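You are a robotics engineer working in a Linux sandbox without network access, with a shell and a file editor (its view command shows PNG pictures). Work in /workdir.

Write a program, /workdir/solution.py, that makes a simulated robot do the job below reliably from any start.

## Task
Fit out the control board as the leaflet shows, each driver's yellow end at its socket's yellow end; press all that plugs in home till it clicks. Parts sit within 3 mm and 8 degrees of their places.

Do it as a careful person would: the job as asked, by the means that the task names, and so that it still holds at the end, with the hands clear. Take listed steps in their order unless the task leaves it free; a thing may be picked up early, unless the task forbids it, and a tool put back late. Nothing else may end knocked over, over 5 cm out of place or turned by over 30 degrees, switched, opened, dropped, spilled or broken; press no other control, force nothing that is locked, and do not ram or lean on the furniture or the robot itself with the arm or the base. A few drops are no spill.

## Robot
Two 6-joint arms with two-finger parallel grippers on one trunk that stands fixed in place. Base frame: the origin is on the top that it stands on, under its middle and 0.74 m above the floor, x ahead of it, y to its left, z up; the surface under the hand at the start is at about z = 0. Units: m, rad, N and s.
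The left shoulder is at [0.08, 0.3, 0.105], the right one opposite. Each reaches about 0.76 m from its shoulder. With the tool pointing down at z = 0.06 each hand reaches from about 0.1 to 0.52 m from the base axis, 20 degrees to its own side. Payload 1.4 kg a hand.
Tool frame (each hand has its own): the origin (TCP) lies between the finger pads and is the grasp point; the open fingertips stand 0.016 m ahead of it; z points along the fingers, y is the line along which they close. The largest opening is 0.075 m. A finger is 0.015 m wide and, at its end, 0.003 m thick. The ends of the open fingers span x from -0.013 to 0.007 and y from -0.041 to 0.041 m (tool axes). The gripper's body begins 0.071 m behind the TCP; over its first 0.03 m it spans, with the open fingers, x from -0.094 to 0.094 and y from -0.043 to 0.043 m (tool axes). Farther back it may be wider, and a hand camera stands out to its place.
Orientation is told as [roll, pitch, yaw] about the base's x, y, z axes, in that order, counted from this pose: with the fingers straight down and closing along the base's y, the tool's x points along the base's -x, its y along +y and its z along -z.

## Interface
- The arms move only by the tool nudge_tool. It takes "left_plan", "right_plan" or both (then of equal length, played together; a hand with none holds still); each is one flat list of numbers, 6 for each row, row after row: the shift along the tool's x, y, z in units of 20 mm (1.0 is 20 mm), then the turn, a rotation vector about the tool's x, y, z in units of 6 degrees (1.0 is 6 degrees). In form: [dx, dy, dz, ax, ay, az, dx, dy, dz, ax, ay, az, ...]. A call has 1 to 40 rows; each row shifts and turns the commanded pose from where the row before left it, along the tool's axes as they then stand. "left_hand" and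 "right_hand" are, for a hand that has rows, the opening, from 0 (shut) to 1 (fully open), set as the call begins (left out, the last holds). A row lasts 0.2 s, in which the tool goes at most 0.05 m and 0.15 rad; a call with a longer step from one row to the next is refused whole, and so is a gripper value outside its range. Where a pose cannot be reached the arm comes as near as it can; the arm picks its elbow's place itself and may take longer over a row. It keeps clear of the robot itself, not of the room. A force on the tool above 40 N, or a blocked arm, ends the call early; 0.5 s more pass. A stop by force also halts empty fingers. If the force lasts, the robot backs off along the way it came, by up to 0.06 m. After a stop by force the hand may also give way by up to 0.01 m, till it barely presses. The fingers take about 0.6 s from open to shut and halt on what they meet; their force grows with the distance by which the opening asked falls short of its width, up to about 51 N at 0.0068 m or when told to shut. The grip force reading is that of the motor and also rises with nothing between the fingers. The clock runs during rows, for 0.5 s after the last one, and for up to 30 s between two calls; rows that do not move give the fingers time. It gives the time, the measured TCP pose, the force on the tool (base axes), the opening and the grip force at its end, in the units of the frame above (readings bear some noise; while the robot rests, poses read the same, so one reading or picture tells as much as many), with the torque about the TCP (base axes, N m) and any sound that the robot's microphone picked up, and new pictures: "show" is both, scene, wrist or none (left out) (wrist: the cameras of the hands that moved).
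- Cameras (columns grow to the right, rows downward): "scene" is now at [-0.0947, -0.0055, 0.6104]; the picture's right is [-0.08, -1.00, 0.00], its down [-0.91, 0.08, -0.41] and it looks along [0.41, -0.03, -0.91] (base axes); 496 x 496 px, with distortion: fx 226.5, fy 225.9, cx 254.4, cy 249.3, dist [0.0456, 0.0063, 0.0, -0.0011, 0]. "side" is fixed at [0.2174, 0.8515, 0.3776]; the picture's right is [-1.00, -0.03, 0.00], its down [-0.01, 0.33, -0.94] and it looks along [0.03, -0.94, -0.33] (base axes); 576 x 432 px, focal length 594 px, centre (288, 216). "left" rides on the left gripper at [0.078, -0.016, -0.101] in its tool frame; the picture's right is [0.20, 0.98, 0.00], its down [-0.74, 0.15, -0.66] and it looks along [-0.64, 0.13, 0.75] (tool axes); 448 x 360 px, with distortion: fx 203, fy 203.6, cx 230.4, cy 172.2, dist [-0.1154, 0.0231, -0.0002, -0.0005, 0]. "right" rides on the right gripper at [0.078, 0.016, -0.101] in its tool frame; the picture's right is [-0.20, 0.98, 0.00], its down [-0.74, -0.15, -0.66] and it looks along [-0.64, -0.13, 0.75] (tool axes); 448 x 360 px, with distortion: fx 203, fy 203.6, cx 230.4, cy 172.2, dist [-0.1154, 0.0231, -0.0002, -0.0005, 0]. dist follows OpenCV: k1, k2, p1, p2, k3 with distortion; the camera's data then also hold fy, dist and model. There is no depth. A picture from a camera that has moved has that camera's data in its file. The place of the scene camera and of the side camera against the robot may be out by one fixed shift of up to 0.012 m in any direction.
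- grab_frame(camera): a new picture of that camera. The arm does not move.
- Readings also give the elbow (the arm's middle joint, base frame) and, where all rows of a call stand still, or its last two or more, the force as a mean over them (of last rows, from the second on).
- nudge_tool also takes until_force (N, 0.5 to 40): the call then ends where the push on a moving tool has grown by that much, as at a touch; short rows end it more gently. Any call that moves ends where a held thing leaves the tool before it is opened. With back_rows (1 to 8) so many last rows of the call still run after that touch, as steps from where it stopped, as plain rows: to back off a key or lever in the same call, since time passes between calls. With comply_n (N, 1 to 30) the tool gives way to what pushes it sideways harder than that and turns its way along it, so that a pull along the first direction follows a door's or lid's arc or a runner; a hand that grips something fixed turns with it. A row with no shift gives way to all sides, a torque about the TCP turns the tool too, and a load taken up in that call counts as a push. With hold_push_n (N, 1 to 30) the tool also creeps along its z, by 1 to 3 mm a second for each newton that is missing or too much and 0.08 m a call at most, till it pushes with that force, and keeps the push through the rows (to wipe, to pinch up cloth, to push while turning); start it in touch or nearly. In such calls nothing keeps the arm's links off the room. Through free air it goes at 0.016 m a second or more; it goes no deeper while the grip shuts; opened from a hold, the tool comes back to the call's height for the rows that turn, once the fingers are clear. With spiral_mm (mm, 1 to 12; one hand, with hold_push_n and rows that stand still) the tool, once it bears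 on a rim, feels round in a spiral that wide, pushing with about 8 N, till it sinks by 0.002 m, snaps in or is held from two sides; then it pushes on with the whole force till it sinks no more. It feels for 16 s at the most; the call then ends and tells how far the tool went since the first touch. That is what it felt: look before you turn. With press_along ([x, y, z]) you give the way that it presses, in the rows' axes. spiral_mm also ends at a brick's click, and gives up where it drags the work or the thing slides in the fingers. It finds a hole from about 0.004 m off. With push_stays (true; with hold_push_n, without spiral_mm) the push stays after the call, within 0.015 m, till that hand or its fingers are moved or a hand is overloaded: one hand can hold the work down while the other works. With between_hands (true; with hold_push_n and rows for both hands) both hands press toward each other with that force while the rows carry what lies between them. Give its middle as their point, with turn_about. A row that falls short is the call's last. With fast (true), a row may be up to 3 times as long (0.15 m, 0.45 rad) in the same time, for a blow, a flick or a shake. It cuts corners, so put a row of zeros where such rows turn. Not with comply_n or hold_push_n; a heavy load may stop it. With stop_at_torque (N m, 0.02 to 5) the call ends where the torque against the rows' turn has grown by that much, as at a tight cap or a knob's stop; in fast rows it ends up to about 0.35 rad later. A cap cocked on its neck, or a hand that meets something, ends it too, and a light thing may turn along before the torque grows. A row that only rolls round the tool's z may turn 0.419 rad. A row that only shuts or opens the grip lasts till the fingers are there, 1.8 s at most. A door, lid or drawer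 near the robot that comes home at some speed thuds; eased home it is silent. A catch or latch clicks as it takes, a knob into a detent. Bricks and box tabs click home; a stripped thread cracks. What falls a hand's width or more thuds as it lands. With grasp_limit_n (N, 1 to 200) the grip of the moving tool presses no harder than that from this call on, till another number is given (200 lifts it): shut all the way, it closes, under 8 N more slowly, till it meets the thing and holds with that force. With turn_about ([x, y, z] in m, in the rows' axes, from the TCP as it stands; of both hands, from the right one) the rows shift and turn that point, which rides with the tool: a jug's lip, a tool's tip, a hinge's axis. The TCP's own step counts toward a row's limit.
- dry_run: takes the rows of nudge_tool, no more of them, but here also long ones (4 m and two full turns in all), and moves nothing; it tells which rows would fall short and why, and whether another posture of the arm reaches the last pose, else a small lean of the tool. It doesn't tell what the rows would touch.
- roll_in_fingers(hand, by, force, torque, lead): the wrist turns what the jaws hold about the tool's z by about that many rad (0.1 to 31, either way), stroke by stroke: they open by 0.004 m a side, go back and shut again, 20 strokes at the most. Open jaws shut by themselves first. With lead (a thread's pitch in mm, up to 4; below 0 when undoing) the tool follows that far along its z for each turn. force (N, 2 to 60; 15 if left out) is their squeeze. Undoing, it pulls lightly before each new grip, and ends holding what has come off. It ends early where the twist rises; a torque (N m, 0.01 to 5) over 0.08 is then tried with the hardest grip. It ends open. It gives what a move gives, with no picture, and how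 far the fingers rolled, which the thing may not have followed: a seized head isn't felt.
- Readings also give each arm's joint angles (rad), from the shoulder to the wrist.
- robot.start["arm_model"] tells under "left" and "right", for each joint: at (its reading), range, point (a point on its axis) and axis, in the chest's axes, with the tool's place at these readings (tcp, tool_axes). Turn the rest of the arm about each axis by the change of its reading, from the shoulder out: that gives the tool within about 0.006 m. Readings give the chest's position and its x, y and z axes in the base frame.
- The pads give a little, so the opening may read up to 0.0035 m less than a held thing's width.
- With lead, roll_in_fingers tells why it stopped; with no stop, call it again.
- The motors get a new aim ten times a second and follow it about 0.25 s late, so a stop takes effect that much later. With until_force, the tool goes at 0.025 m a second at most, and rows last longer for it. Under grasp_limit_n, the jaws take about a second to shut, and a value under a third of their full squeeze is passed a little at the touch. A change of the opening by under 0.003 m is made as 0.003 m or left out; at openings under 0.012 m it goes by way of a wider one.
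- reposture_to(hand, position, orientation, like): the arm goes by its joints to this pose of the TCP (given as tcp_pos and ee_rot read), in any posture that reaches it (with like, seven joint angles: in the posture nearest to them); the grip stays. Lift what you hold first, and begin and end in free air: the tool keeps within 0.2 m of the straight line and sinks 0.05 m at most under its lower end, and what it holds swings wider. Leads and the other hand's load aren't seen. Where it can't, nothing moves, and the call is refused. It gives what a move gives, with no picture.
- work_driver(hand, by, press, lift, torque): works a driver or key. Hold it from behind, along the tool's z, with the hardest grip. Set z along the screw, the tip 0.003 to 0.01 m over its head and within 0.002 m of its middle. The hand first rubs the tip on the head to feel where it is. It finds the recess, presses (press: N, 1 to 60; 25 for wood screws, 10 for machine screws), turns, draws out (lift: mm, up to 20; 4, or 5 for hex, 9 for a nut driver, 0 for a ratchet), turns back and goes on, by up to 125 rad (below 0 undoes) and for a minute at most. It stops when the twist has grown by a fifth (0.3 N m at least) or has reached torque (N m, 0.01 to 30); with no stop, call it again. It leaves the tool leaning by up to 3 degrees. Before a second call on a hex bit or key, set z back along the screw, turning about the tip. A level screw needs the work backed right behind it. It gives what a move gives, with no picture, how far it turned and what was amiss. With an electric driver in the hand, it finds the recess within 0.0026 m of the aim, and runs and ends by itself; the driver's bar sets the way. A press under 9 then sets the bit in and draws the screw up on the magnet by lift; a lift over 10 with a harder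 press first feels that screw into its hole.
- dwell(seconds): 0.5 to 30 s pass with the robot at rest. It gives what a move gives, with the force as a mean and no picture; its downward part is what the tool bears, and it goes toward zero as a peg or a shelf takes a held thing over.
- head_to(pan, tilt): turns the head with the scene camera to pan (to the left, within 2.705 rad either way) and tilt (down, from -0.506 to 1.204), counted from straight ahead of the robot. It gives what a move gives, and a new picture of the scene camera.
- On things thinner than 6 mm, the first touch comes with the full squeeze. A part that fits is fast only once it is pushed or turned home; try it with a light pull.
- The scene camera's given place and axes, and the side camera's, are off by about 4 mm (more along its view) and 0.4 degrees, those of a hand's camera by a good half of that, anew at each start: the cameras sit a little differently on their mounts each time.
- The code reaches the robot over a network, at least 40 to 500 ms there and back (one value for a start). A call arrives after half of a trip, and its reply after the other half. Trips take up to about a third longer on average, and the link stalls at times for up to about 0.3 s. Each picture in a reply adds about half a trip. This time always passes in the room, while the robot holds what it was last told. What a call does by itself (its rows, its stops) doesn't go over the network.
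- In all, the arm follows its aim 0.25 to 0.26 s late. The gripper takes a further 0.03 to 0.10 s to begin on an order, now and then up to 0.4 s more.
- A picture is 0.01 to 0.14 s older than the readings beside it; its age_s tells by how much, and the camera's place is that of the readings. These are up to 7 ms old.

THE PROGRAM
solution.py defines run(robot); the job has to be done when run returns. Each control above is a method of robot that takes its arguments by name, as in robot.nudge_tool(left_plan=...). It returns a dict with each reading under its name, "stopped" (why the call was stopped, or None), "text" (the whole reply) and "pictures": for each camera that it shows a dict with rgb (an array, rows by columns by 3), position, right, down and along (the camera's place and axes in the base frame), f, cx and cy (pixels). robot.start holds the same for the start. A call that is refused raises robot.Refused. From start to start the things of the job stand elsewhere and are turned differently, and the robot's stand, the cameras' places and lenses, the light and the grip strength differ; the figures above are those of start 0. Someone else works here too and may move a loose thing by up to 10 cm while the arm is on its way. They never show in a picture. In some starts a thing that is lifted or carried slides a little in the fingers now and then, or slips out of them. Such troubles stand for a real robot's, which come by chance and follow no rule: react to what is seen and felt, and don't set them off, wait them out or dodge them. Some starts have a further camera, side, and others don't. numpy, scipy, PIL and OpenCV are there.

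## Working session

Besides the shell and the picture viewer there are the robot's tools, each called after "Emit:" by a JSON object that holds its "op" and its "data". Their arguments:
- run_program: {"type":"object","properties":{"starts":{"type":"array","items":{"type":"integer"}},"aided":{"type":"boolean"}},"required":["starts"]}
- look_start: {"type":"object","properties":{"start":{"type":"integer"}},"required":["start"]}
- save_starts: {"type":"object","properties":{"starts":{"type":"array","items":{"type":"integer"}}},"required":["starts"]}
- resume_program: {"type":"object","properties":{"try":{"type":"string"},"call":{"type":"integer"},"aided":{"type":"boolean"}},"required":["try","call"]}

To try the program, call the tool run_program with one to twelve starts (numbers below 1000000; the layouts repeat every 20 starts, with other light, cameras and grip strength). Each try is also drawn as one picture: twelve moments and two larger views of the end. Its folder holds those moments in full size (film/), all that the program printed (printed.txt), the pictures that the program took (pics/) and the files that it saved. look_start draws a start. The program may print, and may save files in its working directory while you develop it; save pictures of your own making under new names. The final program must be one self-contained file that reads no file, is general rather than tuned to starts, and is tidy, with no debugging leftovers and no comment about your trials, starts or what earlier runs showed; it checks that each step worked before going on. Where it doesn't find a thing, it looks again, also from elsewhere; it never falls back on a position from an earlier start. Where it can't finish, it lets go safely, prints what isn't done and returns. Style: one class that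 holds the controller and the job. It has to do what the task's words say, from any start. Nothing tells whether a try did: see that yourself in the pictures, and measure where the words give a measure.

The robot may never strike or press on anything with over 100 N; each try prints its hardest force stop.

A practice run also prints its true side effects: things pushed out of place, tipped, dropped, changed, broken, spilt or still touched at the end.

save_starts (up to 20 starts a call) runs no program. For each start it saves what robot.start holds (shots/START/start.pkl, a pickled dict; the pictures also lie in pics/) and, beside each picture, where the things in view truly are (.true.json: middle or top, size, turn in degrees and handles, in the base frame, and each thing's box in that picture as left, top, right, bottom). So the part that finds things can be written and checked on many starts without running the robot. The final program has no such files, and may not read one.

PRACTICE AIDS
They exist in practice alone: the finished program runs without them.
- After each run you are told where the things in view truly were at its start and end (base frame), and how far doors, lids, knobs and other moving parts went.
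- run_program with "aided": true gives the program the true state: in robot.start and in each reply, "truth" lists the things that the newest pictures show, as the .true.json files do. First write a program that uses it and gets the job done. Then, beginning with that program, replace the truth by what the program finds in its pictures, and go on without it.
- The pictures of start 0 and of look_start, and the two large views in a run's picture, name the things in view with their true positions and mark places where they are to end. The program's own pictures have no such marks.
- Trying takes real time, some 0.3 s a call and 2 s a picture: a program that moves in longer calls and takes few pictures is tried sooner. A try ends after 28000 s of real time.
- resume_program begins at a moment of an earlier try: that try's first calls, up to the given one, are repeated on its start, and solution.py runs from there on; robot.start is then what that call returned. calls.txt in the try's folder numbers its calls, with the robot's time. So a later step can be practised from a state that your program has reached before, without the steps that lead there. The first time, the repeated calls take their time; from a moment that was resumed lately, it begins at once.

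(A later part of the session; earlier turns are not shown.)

```bash
cd /workdir; cat src/k_plug.py src/l_job.py
```

```text
from j_handle import *

SEARCH_GRID = np.stack(np.meshgrid(*[np.arange(-16, 17) * 0.00025] * 2), -1)
PLAY = dict(driver=1.1, fuse=1.1, relay=1, radio=0.7, stick=0.7, bridge=0.8)
IN_MOUTH, HOME, MOST_STRAIN, BACKING = 0.003, 0.002, 0.12, 7


class Job(Job):
    # ------------------------------------------------------------ pressing

    def press(self, hand, point, way, travel, forces):
        """Moves the tool along a way and presses there ever harder, till it clicks or gives way. The push stays."""
        clicks, touch = self.clicks, self.joints(hand, shifted(self.tool(hand), way * travel))[0]
        path = self.leg(hand, self.q[hand], touch, 0.004)
        for force in forces:
            aim = touch + strain(hand, touch, point, way * force)
            if joint_room(aim) < 0.01 or norm((tool_at(hand, aim) - tool_at(hand, touch))[:3, 3]) > MOST_STRAIN:
                break
            self.aims[hand] = aim
            stopped = self.follow(hand, np.r_[path, self.leg(hand, path[-1], aim, 0.008, 0.04)[1:], [aim] * 2])
            gone, path = gap(self.tool(hand), self.links(hand, touch)[-1], point), aim[None]
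            self.log('press', hand, force, np.array(self.reply.get(hand + '_mean force', 0)), gone * 1e3, self.reply.get('heard', ''))
            if stopped:
                self.log('STOPPED', stopped)
                del self.aims[hand]
            if stopped or self.clicks > clicks or norm(gone[:3]) > 0.012:
                break

    def fingertips(self, hand, points, along, push, depth, walls, extra=0, other=None):
        """The best pose, in the board's frame, for shut fingers to push on one of these points; it must be free at a depth."""
        R, way = facing(along) @ spin(Z_AXIS, self.rng.uniform(-np.pi, np.pi, len(points))), unit(push)
        tips = TIP + np.clip((way @ R)[:, :1] * 0.03, -0.004, 0.004) * X_AXIS
        M = pose(R, points - (R @ tips[..., None])[..., 0])
        q, reach = self.joints(hand, np.array([shifted(M, depth * way), shifted(M, -0.03 * way)]))
        aim = strain(hand, q[0], points, push)
        cost = 2 * norm(aim) + pinch_cost(reach.min(0), 0.25) + extra
        order = [k for k in np.argsort(cost) if reach[:, k].min() > 0.05 and joint_room(q[0, k] + aim[k]) > 0.03]
        other = joined([walls_of(*shape) for shape in self.arm_shapes(OTHER[hand], other)])
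        for first in range(0, len(order), 60):
            some = np.array(order[first:first + 60])
            room = np.minimum(self.room(hand, q[:, some], walls, 0), self.room(hand, q[:, some], other, 0) - 0.022).min(0)
            if room.max() > 0.002:
                k = some[np.argmin(np.where(room > 0.002, cost[some] + pinch_cost(room, 0.008), np.inf))]
                return Record(cost=cost[k], hand=hand, q=q[0, k], M=inv(self.board.X) @ M[k], point=carry(inv(M[k]), points[k]))
        return Record(cost=np.inf)

    def press_with_tips(self, tips, part, way, forces):
        """Brings shut fingers to where they are to press, looking on the way, and presses."""
        self.fingers(tips.hand, 0)
        self.approach(tips.hand, shifted(self.board.X @ tips.M, -0.008 * way), -0.017 * way)
        for off in (0.008, 0.004):
            self.look(tips.hand, part)
            self.settle(tips.hand, shifted(self.board.X @ tips.M, -off * way), 0.001)
        self.press(tips.hand, carry(self.tool(tips.hand), tips.point), way, 0.005, forces)

    def backing(self, hand, seat, q, count=4000):
        """How a hand can back the control board against a level push into a seat, with the other arm at a posture."""
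        aside = self.rng.uniform(-0.06, 0.025, count)
        spots = np.c_[seat[0, 3] + aside, np.full(count, -seat[1, 3]), self.rng.uniform(0.016, 0.03, count)]
        other = Record(q={OTHER[hand]: q}, opening={OTHER[hand]: 0.02})
        return self.fingertips(hand, carry(self.board.X, spots), 0.35 * self.rng.normal(size=(count, 3)) - Z_AXIS,
                               BACKING * (self.board.X @ seat)[:3, 2], -0.009, self.walls(None), 20 * abs(aside), other)

    def back_board(self, hand, part, seat, q):
        tips = self.backing(hand, seat, q)
        self.log('hold', hand, tips.cost, tips.M[:3, 3] if np.isfinite(tips.cost) else '')
        if not np.isfinite(tips.cost):
            raise Setback(f'the {hand} hand cannot back the control board')
        self.press_with_tips(tips, part, (self.board.X @ seat)[:3, 2], [BACKING])

    # ------------------------------------------------------------ plugging a part in

    def tool_for(self, part, seat, lift, aside=(0, 0)):
        """The tool's pose that puts its part over the seat."""
        return self.board.X @ seat @ pose(p=[*aside, lift]) @ inv(part.X)

    def on_seat(self, part, seat):
        """A part's pose in the frame of its seat."""
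        return inv(self.board.X @ seat) @ self.where(part)

    def rise(self, part, seat):
        """How far a part's highest side still stands off its seat."""
        return carry(self.on_seat(part, seat), part.shape.verts * [1, 1, 0])[:, 2].max()

    def sunk(self, part, seat):
        """Whether a part's plug is in the socket."""
        off = gap(self.on_seat(part, seat), np.eye(4), np.zeros(3))
        return self.rise(part, seat) < part.shape.plug - IN_MOUTH and norm(off[:3] * [1, 1, 0.3]) < 0.005 and norm(off[3:]) < 0.3

    def watch(self, part):
        """Brings the free hand's camera to see a held part from another side; tells whether it could."""
        hand, spot = OTHER[part.holder], self.where(part)[:3, 3]
        own = unit(carry(self.tool(part.holder), self.mounts[part.holder][:3, 3]) - spot)
        try:
            self.viewpoint(hand, spot, 0.11, 0.3, lambda side, far: 3 * (side @ own) ** 2 + 3 * (side[:, 2] - 0.45) ** 2 + 10 * far,
                           part, -0.72, 12000)
        except Setback:
            return False
        return True

    def bear(self, part, seat, risen):
        """Takes in that a part stood on the rim of its socket before it rose by so much."""
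        X, axis = seat @ pose(p=(part.shape.plug + risen) * Z_AXIS), np.r_[seat[:3, 2], 0, 0, 0]
        self.loosen(part, IN_FINGERS / 2)
        self.fuse(part, self.board, Record(X=X, info=np.outer(axis, axis) / 0.0006 ** 2, pull=np.zeros(6)), X[:3, 3])

    def likeliest(self, part, seat, misses):
        """Where to aim beside the seat, when the part did not go in with the tool at these poses in the seat's frame."""
        cov = seat[:3, :2].T @ self.belief(part, self.board, pivot=seat[:3, 3]).cov[:3, :3] @ seat[:3, :2]
        cov += (0.0004 + 0.00015 * len(misses)) ** 2 * np.eye(2)
        chance = np.exp(-(SEARCH_GRID @ np.linalg.inv(cov) * SEARCH_GRID).sum(-1) / 2)
        for M in misses:
            chance *= 1 - 0.9 * np.exp(-(norm(SEARCH_GRID - (M @ part.X)[:2, 3]) / MM / PLAY[part.shape.kind]) ** 4)
        return SEARCH_GRID.reshape(-1, 2)[blur(chance, 2).argmax()]

    def push(self, part, travel, forces):
        hand, X = part.holder, self.where(part)
        self.press(hand, X[:3, 3], -X[:3, 2], travel, forces)
        self.ease(hand)

    def hover(self, part, seat, lift, aside=(0, 0), within=0.001):
        """Holds a part over its seat, provided that the hand, as it now holds the part, has room to plug it in."""
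        hand = part.holder
        q, reach = self.joints(hand, self.tool_for(part, seat, 0, aside))
        if reach < 0 or self.room(hand, q, self.walls(None, [part]), load=False) < -0.0025:
            raise Setback(f'the {part.name} sits askew in the fingers')
        self.settle(hand, self.tool_for(part, seat, part.shape.plug + lift, aside), within, 6)

    def enter(self, part, seat, aside):
        """Sets a held part lightly on its socket, and again if it lands wide of the aim."""
        for _ in range(4):
            self.hover(part, seat, 0.0015, aside, 0.0005)
            self.push(part, np.clip(self.on_seat(part, seat)[2, 3] - part.shape.plug + 0.0025, 0.002, 0.008), [5])
            self.log('PECK', aside * 1e3, gap(self.on_seat(part, seat), np.eye(4), np.zeros(3)) * 1e3)
            wide = norm(self.on_seat(part, seat)[:2, 3] - aside)
            if wide < 0.8 * MM * PLAY[part.shape.kind] or self.sunk(part, seat):
                break
        if wide > 0.005:
            raise Setback(f'the {part.name} is held off its socket')

    def tug(self, part):
        """Pulls lightly at a held part; tells how far it rose."""
        hand, X = part.holder, self.where(part)
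        self.press(hand, X[:3, 3], X[:3, 2], 0.007, [2])
        self.ease(hand)
        self.log('PULL', (self.where(part) - X)[:3, 3] @ X[:3, 2] * 1e3)
        return (self.where(part) - X)[:3, 3] @ X[:3, 2]

    def plug_in(self, part, seat):
        """Brings a held part to its socket, feels for the way in, presses and lets go; tells whether it clicked."""
        hand, helper, shape = part.holder, OTHER[part.holder], part.shape
        eyes, misses, clicks, self.trying = [hand], [], self.clicks, (hand, inv(part.X))
        self.rest(helper)
        self.approach(hand, self.tool_for(part, seat, shape.plug + 0.004), 0.035 * Z_AXIS)
        self.look(hand, part)
        if shape.kind == 'stick' and self.watch(part):
            self.look(helper, part)
        self.hover(part, seat, 0.004)
        sure = self.look(hand, part).board and shape.kind != 'bridge'
        for attempt in range(10 if shape.kind == 'stick' else 6):
            if shape.kind == 'stick':
                if attempt == 0:
                    self.back_board(helper, part, seat, self.q[hand])
            elif attempt == bool(sure) and self.watch(part):
                self.look(helper, part)
                eyes.append(helper)
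            self.enter(part, seat, self.likeliest(part, seat, misses))
            misses.append(inv(self.board.X @ seat) @ self.tool(hand))
            for stroke in range(1 if shape.kind == 'bridge' else 3):
                if self.clicks > clicks or stroke and not self.sunk(part, seat):
                    break
                firm = shape.kind not in ('stick', 'bridge') or shape.kind == 'stick' and self.sunk(part, seat)
                self.push(part, 0, [10, 14, 18, 22 + 2 * (attempt > 1)][:4 - (shape.kind == 'stick')] if firm else [8, 13])
            for eye in eyes * (self.clicks == clicks):
                self.look(eye, part)
            self.log('SEAT', attempt, self.clicks > clicks, gap(self.on_seat(part, seat), np.eye(4), np.zeros(3)) * 1e3, self.rise(part, seat) * 1e3)
            if self.clicks > clicks or self.sunk(part, seat):
                break
            risen = self.tug(part)
            if risen < 0.002:  # The socket keeps it.
                break
            self.bear(part, seat, risen)
        else:
            raise Setback(f'the {part.name} does not go in')
        self.let_go(part, 'board')
        return self.clicks > clicks

    def press_home(self, part, seat):
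        """Presses on the top of a part that stands in its socket; tells the hand that did, and whether it clicked."""
        for hand in HANDS:
            self.rest(hand)
        way, clicks, top = -(self.board.X @ seat)[:3, 2], self.clicks, carry(self.where(part), part.shape.top)
        walls, depth = self.walls(None, [part]), max(self.rise(part, seat), 0) + 0.001
        along, level = way + 0.25 * self.rng.normal(size=(1500, 3)), part.shape.kind == 'stick'
        along -= level * self.rng.uniform(0, 2, (1500, 1)) * Z_AXIS
        forces = [10, 14, 18] if level else [12, 18, 22, 26, 30, 34]
        options = [self.fingertips(hand, np.tile(top, (1500, 1)), along, forces[-2] * way, depth, walls) for hand in HANDS]
        for tips in options:
            tips.cost += self.backing(OTHER[tips.hand], seat, tips.q).cost if level and np.isfinite(tips.cost) else 0
        tips = min(options, key=lambda tips: tips.cost)
        if not np.isfinite(tips.cost):
            raise Setback(f'no hand can press on the {part.name}')
        hand = tips.hand
        if level:
            self.back_board(OTHER[hand], part, seat, tips.q)
        self.press_with_tips(tips, part, way, forces)
        self.ease(hand)
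        self.settle(hand, shifted(self.tool(hand), -0.025 * way), tries=1)
        return hand, self.clicks > clicks
from k_plug import *

TOO_AWKWARD = 12
TROUBLES = (Setback, ValueError, IndexError, cv2.error)


class Job(Job):
    # ------------------------------------------------------------ the job

    def socket_of(self, part, step):
        """The seat of a step in which a part stands, if it does."""
        return next((seat for seat in step.seat @ np.array(step.shape.twins) if self.sunk(part, seat)), None)

    def confirm(self, step, part, seat, hand, clicked):
        """A part that has been put in is done if it has clicked, or is seen to sit low after being pressed twice."""
        self.ease(OTHER[hand])
        seen = clicked or self.look(hand, part).part
        self.log('END', step.name, clicked, seen, gap(self.on_seat(part, seat), np.eye(4), np.zeros(3)) * 1e3)
        low = self.sunk(part, seat) and self.rise(part, seat) < HOME
        if seen is False:
            self.forget(part)
        elif clicked or low and (step.presses > 1 or step.shape.kind == 'bridge'):
            self.place(part, seat, scatter(0.0003, 0.01), 'board')
            step.part = part
        self.back_off(OTHER[hand])

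    def ease_of(self, part):
        return min(cheapest(self.picks(hand, part)) for hand in HANDS)

    def advance(self, step):
        """Takes the next action that a step needs."""
        held = [part for part in self.parts if part.holder in HANDS]
        if held and held[0].shape is not step.shape:
            return self.set_down(held[0])
        fitted = [other.part for other in self.steps]
        parts = held or [part for part in self.parts if part.shape is step.shape and part.X is not None and part not in fitted]
        if not parts:
            return self.find_parts(step.shape)
        part = min(parts, key=lambda part: part.holder is None and self.socket_of(part, step) is None and self.ease_of(part))
        seat = None if held else self.socket_of(part, step)
        if seat is not None and step.presses < 2:
            step.presses += 1
            return self.confirm(step, part, seat, *self.press_home(part, seat))
        plan = self.best_plan(part, step)
        if plan.cost > TOO_AWKWARD * (1 + step.shifts) or len(self.shunned) > 3:
            step.shifts += 1
            return self.set_down(part) if held else self.shift(part)
        self.log('PLAN', step.name, plan.cost, plan.hands, np.array([g.cost for g in plan.grasps]))
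        if not held:
            step.presses = 0
            self.pick(plan.hands[0], part, plan.grasps[0])
        elif len(plan.hands) > 1:
            self.pass_on(part, plan.grasps[1])
        else:
            seat = plan.grasps[0].seat
            self.confirm(step, part, seat, plan.hands[0], self.plug_in(part, seat))

    def attempt(self, action, *arguments):
        """Runs an action; after a setback the hands are drawn back and the board is checked. Tells whether it worked."""
        self.trying = None
        try:
            action(*arguments)
            return True
        except TROUBLES as trouble:
            print(trouble)
            self.log('SETBACK', trouble)
        self.shunned += [self.trying] if self.trying else []
        self.fence_in(0)
        for hand in sorted(HANDS, key=lambda hand: self.held(hand) is None):
            with suppress(*TROUBLES):
                self.back_off(hand)
        with suppress(*TROUBLES):
            self.sight_board(self.snap('scene'))
        return False

    def fit(self, step):
        setbacks, self.shunned = 0, []
        for _ in range(40):
            if step.part is None and setbacks < 14:
                setbacks += not self.attempt(self.advance, step)

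    def clear_away(self, hand):
        """Lays down what a hand still holds and takes the hand out of the way."""
        if self.held(hand):
            self.set_down(self.held(hand))
        self.rest(hand)

    def work(self):
        if self.first_look():
            for step in self.steps[:-1] + self.steps:
                self.fit(step)
            for hand in HANDS:
                any(self.attempt(self.clear_away, hand) for _ in range(3))
        undone = [step.name for step in self.steps if step.part is None]
        print('Not done: ' + ', '.join(undone) if undone else 'All parts are fitted.')
```

```bash
cd /workdir; cat src/i_grasps.py src/j_handle.py
```

```text
from h_parts import *

SLACK, LEAST_OPENING = 0.006, 0.013


def grasps_of(shape):
    """Ways to hold a part: the tool's pose in its frame, the width, the middle and the area of the contact."""
    low, high = shape.corners.min(1), shape.corners.max(1)
    cell, rows = max(MM, shape.radius / 50), []
    for axis in (1, 2) if shape.kind == 'bridge' else (0, 1):
        y = np.eye(3)[axis]
        steps = [np.arange(a + cell / 2, b, cell) if k != axis else [0] for k, (a, b) in enumerate(zip(low.min(0), high.max(0)))]
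        points = np.stack(np.meshgrid(*steps), -1).reshape(-1, 3)
        inside = (((points[:, None] > low) & (points[:, None] < high)) | (y > 0)).all(-1)
        faces = np.array([np.where(inside, reach, -1).max(1) for reach in (high[:, axis], -low[:, axis])])
        body = inside[:, low[:, 2] >= 0].any(1)
        for z in spin(y, np.arange(24) * np.pi / 12) @ np.roll(y, 1):
            for R in (np.c_[np.cross(way, z), way, z] for way in (y, -y)):
                P = points @ R
                (x0, _, z0), x1 = P[body].min(0), P[body, 0].max()
                if shape.kind == 'bridge':
                    z0 = P[body & (abs(points[:, 0]) < 0.02), 2].min()
                across, depth = np.meshgrid(np.linspace(-1, 1, 5) * min((x1 - x0) / 4, 0.02), [3.5, 4.5, 6, 8, 10.5, 14, 19])
                origins = np.c_[across.ravel() + (x0 + x1) / 2, np.zeros(depth.size), z0 + depth.ravel() * MM] - TIP
                x, back = P[:, 0] - origins[:, :1], TIP[2] - (P[:, 2] - origins[:, 2:])
                under = (back > 0) & (x < 0.0068) & (x > -0.0034 - 0.89 * back)
                reach = np.where(under, faces[:, None], -1).max(-1)
                touch = (under & body & (abs(back - 0.0125) < 0.0105) & (x > -0.014)) & (faces[:, None] > reach[..., None] - 0.0012)
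                area = touch.sum(-1).min(0) * (cell / MM) ** 2
                for k in np.flatnonzero((area > 14) & (reach.sum(0) < 0.06)):
                    offset = y * (reach[0, k] - reach[1, k]) / 2
                    rows.append((pose(R, R @ origins[k] + offset), reach[:, k].sum(), points[touch[:, k].all(0) | touch[0, k]].mean(0) + offset, area[k]))
    G, width, contact, area = map(np.array, zip(*rows))
    firm = 25 / area + 10 * abs(contact[:, 0]) * (shape.kind == 'bridge')
    return Record(G=G, width=width, give=0.0045 + 0 * width, contact=contact, firm=firm, cost=firm)


def some(grasps, which, extra=0):
    """A choice of grasps, with more cost."""
    return Record(**{key: values[which] + (extra if key == 'cost' else 0) for key, values in vars(grasps).items()})


def cheapest(grasps):
    return grasps.cost.min(initial=np.inf)


def backed(M, distance):
    return M @ pose(p=-distance * Z_AXIS)


def wide_of(width):
    return np.maximum(width + SLACK, LEAST_OPENING)


def pinch_cost(room, enough):
    """The cost of passing something with little room."""
    return np.maximum(1 - room / enough, 0) ** 2


class Job(Job):
    # ------------------------------------------------------------ choosing how to hold a part

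    def grasps(self, shape):
        if shape.grasps is None:
            shape.grasps = grasps_of(shape)
        return shape.grasps

    def rough_grasps(self, part, count=3000):
        """Ways to pinch a lying part across its middle, whichever faces or edges the fingers meet."""
        X, middle = self.where(part), self.middle(part)
        yaw, pitch, lean = self.rng.uniform(-1, 1, (3, count))
        R = spin(Z_AXIS, np.pi * yaw) @ spin(Y_AXIS, pitch) @ spin(X_AXIS, 0.4 * lean ** 3) @ DOWN
        points = carry(X, part.shape.verts) - middle
        across, depth = R[:, :, 1] @ points.T, self.rng.uniform(0.2, 0.9, count) * points[:, 2].min()
        tips = middle + R[:, :, 1] * (across.max(1) + across.min(1))[:, None] / 2 + depth[:, None] * Z_AXIS
        width = np.ptp(across, axis=1)
        cost = 30 * width + 50 * depth + abs(lean) ** 3
        rough = Record(G=inv(X) @ pose(R, tips - R @ TIP), width=width, give=width, contact=0 * tips, firm=cost + 3, cost=cost)
        return some(rough, width < 0.06)

    def beam(self, grasps, count):
        """Cheap grasps of many sorts."""
        return some(grasps, np.argsort(grasps.cost + 0.6 * self.rng.random(len(grasps.cost)))[:count])

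    def distrust(self, hand, grasps):
        """The cost of grasps that are like those with which a hand has lately failed."""
        cost = np.zeros(len(grasps.G))
        for G in [G for failed, G in self.shunned if failed == hand]:
            apart = norm(carry(grasps.G, TIP) - carry(G, TIP)) / 0.006, norm(norm(grasps.G[:, :3, :3] - G[:3, :3])) / 0.6
            cost += 0.4 + 2 * np.exp(-apart[0] ** 2 - apart[1] ** 2)
        return cost

    def workable(self, hand, grasps, X, lift, lean, walls, spare=0.0008):
        """The grasps that a hand can reach and leave at a part's pose and carry off by a lift; with their cost there."""
        M = X @ grasps.G
        q, reach = self.joints(hand, np.array([M, backed(M, 0.035), shifted(M, lift)]))
        tilt = np.arccos(np.clip(-M[:, 2, 2], -1, 1))
        keep = (reach[0] > 0.06) & (reach.min(0) > -0.04) & (tilt < lean)
        cost = tilt ** 2 + pinch_cost(reach.min(0), 0.25) + 2 * (reach.min(0) < 0.06) + self.distrust(hand, grasps)
        grasps, q, M = some(grasps, keep, cost[keep]), q[0, keep], M[keep]
        grasps.q = q
        if not keep.any():
            return grasps
        opening = wide_of(grasps.width)[:, None, None]
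        room = self.room(hand, q, walls, opening, False, 0.006)
        aside = self.room(hand, self.joints(hand, shifted(M, 0.004 * Z_AXIS))[0], walls, opening, False, 0.006)
        keep = room > -0.0015
        return some(grasps, keep, (0.7 * pinch_cost(aside, 0.004) + (0.4 + 200 * spare) * pinch_cost(room, spare))[keep])

    def lift_of(self, part):
        """The move that takes a part off the table or out of a socket."""
        return 0.025 * self.where(part)[:3, 2] if part.holder == 'board' else 0.04 * Z_AXIS

    def picks(self, hand, part, grasps=None):
        return self.workable(hand, grasps or self.grasps(part.shape), self.where(part), self.lift_of(part), 1.0, self.walls(None, [part]))

    def fittings(self, hand, part, step, grasps):
        """The grasps with which a hand can plug a part in, each with the seat, in the board's frame, that it leads to."""
        found, walls = [], self.walls(None, [part])
        for twin in step.shape.twins:
            X = self.board.X @ step.seat @ twin
            fits = self.workable(hand, grasps, X, (step.shape.plug + 0.02) * unit(X[:3, 2] + Z_AXIS), 0.75, walls, 0.006)
            aim = strain(hand, fits.q, X[:3, 3], -18 * X[:3, 2])
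            fits.cost += 0.6 * fits.cost + 60 * norm(fits.contact[:, :2]) + 1.5 * norm(aim) + 3 * (joint_room(fits.q + aim) < 0.03)
            if step.shape.kind == 'stick' and len(fits.q):
                fits.cost += 0.5 * (fits.G[:, 2, 0] > 0)  # The hand would shade it from its camera.
                fits.cost += min(self.backing(OTHER[hand], step.seat, fits.q[fits.cost.argmin()]).cost, 7)
            fits.seat = np.broadcast_to(step.seat @ twin, fits.G.shape)
            found.append(vars(fits))
        return Record(**{key: np.concatenate([fits[key] for fits in found]) for key in found[0]})

    def pass_costs(self, giver, given, taken):
        """For each pair of grasps: the cost of passing the part from the one to the other."""
        rel = inv(given.G)[:, None] @ taken.G
        cost, balls = np.full(rel.shape[:2], np.inf), self.close_balls[OTHER[giver]]
        planes, corners = walls_of(hand_shape(giver, 0, SLACK), np.eye(4))
        pairs = np.argwhere(rel[..., 2, 2] < 0.35)
        for a, b in (chunk.T for chunk in np.array_split(pairs, len(pairs) // 200 + 1) if len(chunk)):
            points = carry(rel[a, b], balls.points + balls.sides * (taken.width[b, None, None] + SLACK / 2))
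            body = clearance((planes[12:], corners[12:]), points[:, balls.radii > 0], 0.004, 0.01)
            points[..., 1] = abs(points[..., 1]) - given.width[a, None] / 2
            room = np.minimum(body, clearance((planes[6:12], corners[6:12]), points, balls.radii, 0.006))
            cost[a, b] = np.where(room > 0.0005, 1 + 2.5 * pinch_cost(room, 0.005) + 3 * np.maximum(rel[a, b, 2, 2], 0), np.inf)
        return cost

    def best_plan(self, part, step):
        """The cheapest chain of (hand, grasp) that takes a part from where it is to its seat, and its cost."""
        every, plans = self.grasps(part.shape), []
        ends = {hand: self.beam(self.fittings(hand, part, step, every), 120) for hand in HANDS}
        starts = {part.holder: self.as_held(part)} if part.holder in HANDS else {hand: self.picks(hand, part) for hand in HANDS}
        for passes in range(3):
            for hand, first in starts.items():
                if 1.5 * passes + cheapest(first) >= min([np.inf] + [plan.cost for plan in plans]):
                    continue
                hands = [(hand, OTHER[hand])[k % 2] for k in range(passes + 1)]
                between = self.beam(some(every, slice(None), self.distrust(OTHER[hand], every)), 200)
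                layers = [self.beam(first, 120), between][:passes] + [ends[hands[-1]]] if passes else [
                    self.fittings(hand, part, step, first)]
                if not len(layers[-1].cost):
                    continue
                total, back = layers[0].cost, []
                for giver, given, taken in zip(hands, layers, layers[1:]):
                    sums = total[:, None] + self.pass_costs(giver, given, taken) + taken.cost
                    total, back = sums.min(0), [sums.argmin(0)] + back
                chosen = [total.argmin()]
                for links in back:
                    chosen.insert(0, links[chosen[0]])
                plans.append(Record(cost=total.min(), hands=hands, grasps=[some(*pair) for pair in zip(layers, chosen)]))
        return min(plans, key=lambda plan: plan.cost, default=Record(cost=np.inf))

    def as_held(self, part):
        return Record(G=inv(part.X)[None], width=part.grasp.width[None], contact=part.grasp.contact[None],
                      cost=np.array([part.grasp.firm]))
from i_grasps import *

IN_FINGERS = scatter([0.0012, 0.0004, 0.0012], [0.025, 0.07, 0.025])
SLIPS = {None: scatter([0.004, 0.004, 0.0003], [0.03, 0.03, 0.15]), 'board': scatter([0.0015, 0.0015, 0.004], [0.1, 0.1, 0.06]),
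         **dict.fromkeys(HANDS, scatter([0.003, 0.0003, 0.003], [0.02, 0.2, 0.02]))}
SOFTS = [(1.2, 4), (0.5, 3), (0, 4)]
PLAIN = ('stick', 'relay')


def support(fit, miss, cov):
    """The log likelihood of a fit, if the belief that it misses has this covariance."""
    pull, firm = fit.pull + fit.info @ miss, np.eye(6) + cov @ fit.info
    return (pull @ np.linalg.solve(firm, cov @ pull) - np.linalg.slogdet(firm)[1]) / 2


class Job(Job):
    # ------------------------------------------------------------ taking and passing a part

    def fit_part(self, part, view, belief, wide):
        """The best fit of a part within the belief, or within the wide one if that is clearly better."""
        shape, others = part.shape, self.others(view, part)
        grounds = [*BEDS, PAINT['pcb']] if shape.kind == 'bridge' else grounds_round(view, belief.pivot, 1.5 * shape.radius)
        X, _, area = merit(view, shape, belief.X, others, grounds, 12)
        if area < (450 if shape.kind in PLAIN else 80):
            return None
        if shape.kind in PLAIN:
            fits = [trace(view, shape, others, prior, self.rng) for prior in (belief, wide, wide)]
        else:
            fits = [align(view, shape, belief.X, others, belief, SOFTS[1:])]
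            fits += [align(view, shape, start, others, wide, SOFTS) for start in (belief.X, X)]
        for fit in filter(None, fits):
            colour, fit.near = merit(view, shape, fit.X, others, grounds)[1] / area, fit is fits[0]
            if shape.kind in PLAIN:
                fit.value = fit.score + (0.05 + 8 / fit.length) * fit.near
                fit.there = fit.score + 2 * colour > 2.8 or part.holder in HANDS
            else:
                fit.value = colour + fit.edges / area + 0.12 * fit.near
                fit.there = max(colour + 0.5 * fit.edges / area, fit.edges / area + 0.3 * (part.holder in HANDS)) > 0.2 - 0.5 * fit.near
            fit.words = 'area', int(area), 'colour', colour, 'values', np.array([f.value for f in fits if f and hasattr(f, 'value')])
        return max(filter(None, fits), key=lambda fit: (fit.there, fit.value), default=None)

    def sight_part(self, part, view):
        """Measures a part in a picture; tells whether it is there, or None if the picture cannot show it."""
        belief, size = self.belief(part, view), part.shape.radius / MM
        own, slip = belief.J[:, part.cells], SLIPS[part.holder]
        wide = Record(X=belief.X, pivot=belief.pivot, cov=belief.cov + own @ slip @ own.T)
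        fit = self.fit_part(part, view, belief, wide)
        if fit is None:
            return None
        # A part's outline tells little of its distance and of how it leans toward the camera.
        doubt = scatter([1e-4, 1e-4, norm(belief.pivot) / size], np.array([0.8, 0.8, 0.15]) / size, facing(belief.pivot))
        fit.pull, fit.info = (np.linalg.solve(np.eye(6) + fit.info @ doubt, term) for term in (fit.pull, fit.info))
        miss = gap(fit.X, belief.X, belief.pivot)
        odds = support(fit, miss, wide.cov) - support(fit, miss, belief.cov)
        self.log('part', part.name, part.holder, view.name, 'near' if fit.near else 'wide', fit.there, *fit.words, 'miss', miss * 1e3, 'odds', odds)
        if fit.there:
            self.loosen(part, slip * (not fit.near and odds > (-1 if part.shape.kind in PLAIN else 4)))
            self.fuse(part, view, fit, belief.pivot)
        return bool(fit.there)

    def look(self, hand, part):
        """Measures the boards and a part in a picture from a hand; tells what was seen of the control board and the part."""
        view = self.snap(hand)
        board = self.sight_board(view)
        for tray in self.trays.values():
            self.sight_large(tray, view)
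        seen = Record(board=board, part=self.sight_part(part, view))
        self.shown(view, part)
        return seen

    def approach(self, hand, M, away):
        """Goes to a pose that lies off M by a move, or by as much of it as the arm can reach."""
        q, reach = self.joints(hand, shifted(M, np.linspace(0, 1, 8)[:, None] * away))
        if reach[0] < 0:
            raise Setback(f'the {hand} hand cannot reach there')
        self.travel(hand, q[np.cumprod(reach[1:] > 0.03).sum()])

    def fingers(self, hand, opening):
        self.nudge(hand, STILL, opening)

    def withdraw(self, hand, width, distance):
        """Opens the fingers and draws them back; the robot may halt once as the thing leaves them."""
        self.fingers(hand, wide_of(width))
        M = backed(self.tool(hand), distance)
        if self.slide(hand, M):
            self.slide(hand, M)

    def take(self, hand, part, grasp):
        """Brings open fingers round a part, looking at it on the way, and shuts them."""
        self.trying = hand, grasp.G
        depth = min(TIP[2] - carry(inv(grasp.G), part.shape.verts)[:, 2].min(), 0.025)
        self.fingers(hand, wide_of(grasp.width))
        M = backed(self.where(part) @ grasp.G, depth + 0.004)
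        self.approach(hand, M, -0.026 * M[:3, 2])
        for back in (depth + 0.004, depth + 0.004, 0):
            if self.look(hand, part).part is False and part.holder not in HANDS:
                self.forget(part)
                raise Setback(f'the {part.name} is not where it was')
            miss = self.settle(hand, backed(self.where(part) @ grasp.G, back))
        if miss > 0.003:
            raise Setback(f'the {hand} hand is held off the {part.name}')
        self.fingers(hand, 0)
        self.log('shut', hand, self.opening[hand] * 1e3, grasp.width * 1e3, self.reply[hand + '_gripper_force'])
        if not -grasp.give < self.opening[hand] - grasp.width < 0.002 or self.opening[hand] < 0.0004:
            self.fingers(hand, wide_of(grasp.width))
            self.back_off(hand)
            if part.holder not in HANDS:
                self.forget(part)
            raise Setback(f'the {hand} hand has missed the {part.name}')
        self.attach(hand, part, grasp)

    def attach(self, hand, part, grasp):
        """Takes in that the fingers have shut on a part and have centred it."""
        off = gap(inv(self.tool(hand)) @ self.where(part), inv(grasp.G), np.zeros(3))
        self.place(part, twist(off * [1, 0, 1, 0, 1, 0], np.zeros(3)) @ inv(grasp.G), IN_FINGERS, hand)
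        part.grasp = grasp

    def pick(self, hand, part, grasp):
        self.rest(OTHER[hand])
        lift = self.lift_of(part)
        self.take(hand, part, grasp)
        self.settle(hand, shifted(self.tool(hand), lift), tries=1)
        self.look(hand, part)

    def meeting(self, part, grasp, count=20000):
        """A posture for the hand that holds a part, in which the other can take it."""
        giver, taker = part.holder, OTHER[part.holder]
        turns = facing(self.rng.normal(size=(count, 3))) @ spin(Z_AXIS, self.rng.uniform(-np.pi, np.pi, count))
        M = pose(turns, self.rng.uniform((0.2, -0.12, 0.12), (0.38, 0.12, 0.27), (count, 3)))
        N = M @ part.X @ grasp.G
        keep = (joints_for(giver, M)[1] > 0.1) & (joints_for(taker, N)[1] > 0.1)
        (a, reach_a), (b, reach_b) = (self.joints(hand, np.array([T[keep], backed(T[keep], 0.055)])) for hand, T in ((giver, M), (taker, N)))
        cost = 3 * pinch_cost(np.minimum(reach_a, reach_b).min(0), 0.35) + 0.2 * norm((a[0] - self.q[giver]) * JOINT_WEIGHTS) + 3 * M[keep, 2, 3]
        walls = self.walls(None)
        for k in np.argsort(cost)[:600]:
            if min(self.room(giver, a[:, k], walls).min(), self.room(taker, b[:, k], walls).min()) < 0.025:
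                continue
            arms = [self.arm_shapes(hand, Record(q={hand: q[0, k]}, opening=self.opening))[:-1] for hand, q in ((giver, a), (taker, b))]
            if all(self.room(hand, q[:, k], joined([walls_of(*link) for link in arm])).min() > 0.025
                   for hand, q, arm in zip((taker, giver), (b, a), arms)):
                return a[0, k]
        raise Setback('the hands find no place to meet')

    def pass_on(self, part, grasp):
        giver, taker, width = part.holder, OTHER[part.holder], part.grasp.width
        self.trying = taker, grasp.G
        self.rest(taker)
        self.travel(giver, self.meeting(part, grasp))
        self.look(giver, part)
        self.take(taker, part, grasp)
        self.withdraw(giver, width, 0.045)
        for hand in (taker, giver):
            self.look(hand, part)
        self.rest(giver)

    def set_down(self, part, count=4000):
        """Lays a held part on a free spot of the table or of a parts board."""
        hand, shape = part.holder, part.shape
        R = facing(0.4 * self.rng.normal(size=(count, 3)) - Z_AXIS) @ spin(Z_AXIS, self.rng.uniform(-np.pi, np.pi, count))
        X = pose(R @ part.X[:3, :3])
        spots = np.c_[self.rng.uniform((0.17, -0.4), (0.45, 0.4), (count, 2)), self.rng.choice([0, 0.009], count)]
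        points, own = carry(X, shape.verts), carry(X @ inv(part.X), hand_shape(hand, wide_of(part.grasp.width)).verts)
        drop = np.maximum(points[..., 2].min(1) - own[..., 2].min(1), 0) + 0.002
        X = shifted(X, spots - np.c_[points.mean(1)[:, :2], points[..., 2].min(1) - drop])
        M = X @ inv(part.X)
        q, reach = self.joints(hand, np.array([M, backed(M, 0.035), shifted(M, 0.04 * Z_AXIS)]))
        cost = pinch_cost(reach.min(0), 0.3) + 3 * norm(spots - (0.3, 0, 0)) + 200 * drop - 3 * (X[:, 2, :3] @ shape.ups.T).max(1)
        walls, floors = self.walls(None), self.floors()
        free = (reach.min(0) > 0.06) & (clearance(walls, spots[:, None] + 0.004 * Z_AXIS) > 0.003)
        for k in [k for k in np.argsort(cost) if free[k]][:600]:
            patch = np.c_[carry(X[k], shape.skin)[:, :2], np.full(len(shape.skin), spots[k, 2])]
            around = (patch + 0.012 * np.array([X_AXIS, -X_AXIS, Y_AXIS, -Y_AXIS])[:, None]).reshape(-1, 3)
            if (clearance(walls, around + 0.004 * Z_AXIS) > 0 > clearance(floors, patch[:, None] - 0.002 * Z_AXIS).max()
                    and self.room(hand, q[:, k], walls, wide_of(part.grasp.width), False).min() > 0.001):
                self.rest(OTHER[hand])
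                self.travel(hand, q[2, k])
                self.settle(hand, M[k], 0.001)
                self.let_go(part, None)
                self.forget(part)
                self.shunned.clear()
                return
        raise Setback(f'there is no free spot for the {part.name}')

    def shift(self, part):
        """Moves a part that cannot be gripped properly where it lies to a free spot."""
        rough = self.rough_grasps(part)
        for hand, grasps in sorted(((hand, self.picks(hand, part, rough)) for hand in HANDS), key=lambda pair: cheapest(pair[1])):
            if len(grasps.cost):
                self.pick(hand, part, some(grasps, grasps.cost.argmin()))
                return self.set_down(part)
        self.forget(part)
        raise Setback(f'no hand can take the {part.name}')

    def let_go(self, part, holder):
        """Opens the fingers round a part that the table or the control board bears, and draws them back."""
        hand = part.holder
        self.release(part, holder)
        self.withdraw(hand, part.grasp.width, 0.035)

    def release(self, part, holder):
        self.place(part, (inv(self.board.X) if holder else np.eye(4)) @ self.where(part), scatter(0.001, 0.04), holder)

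    def shown(self, view, part):
        pass
```

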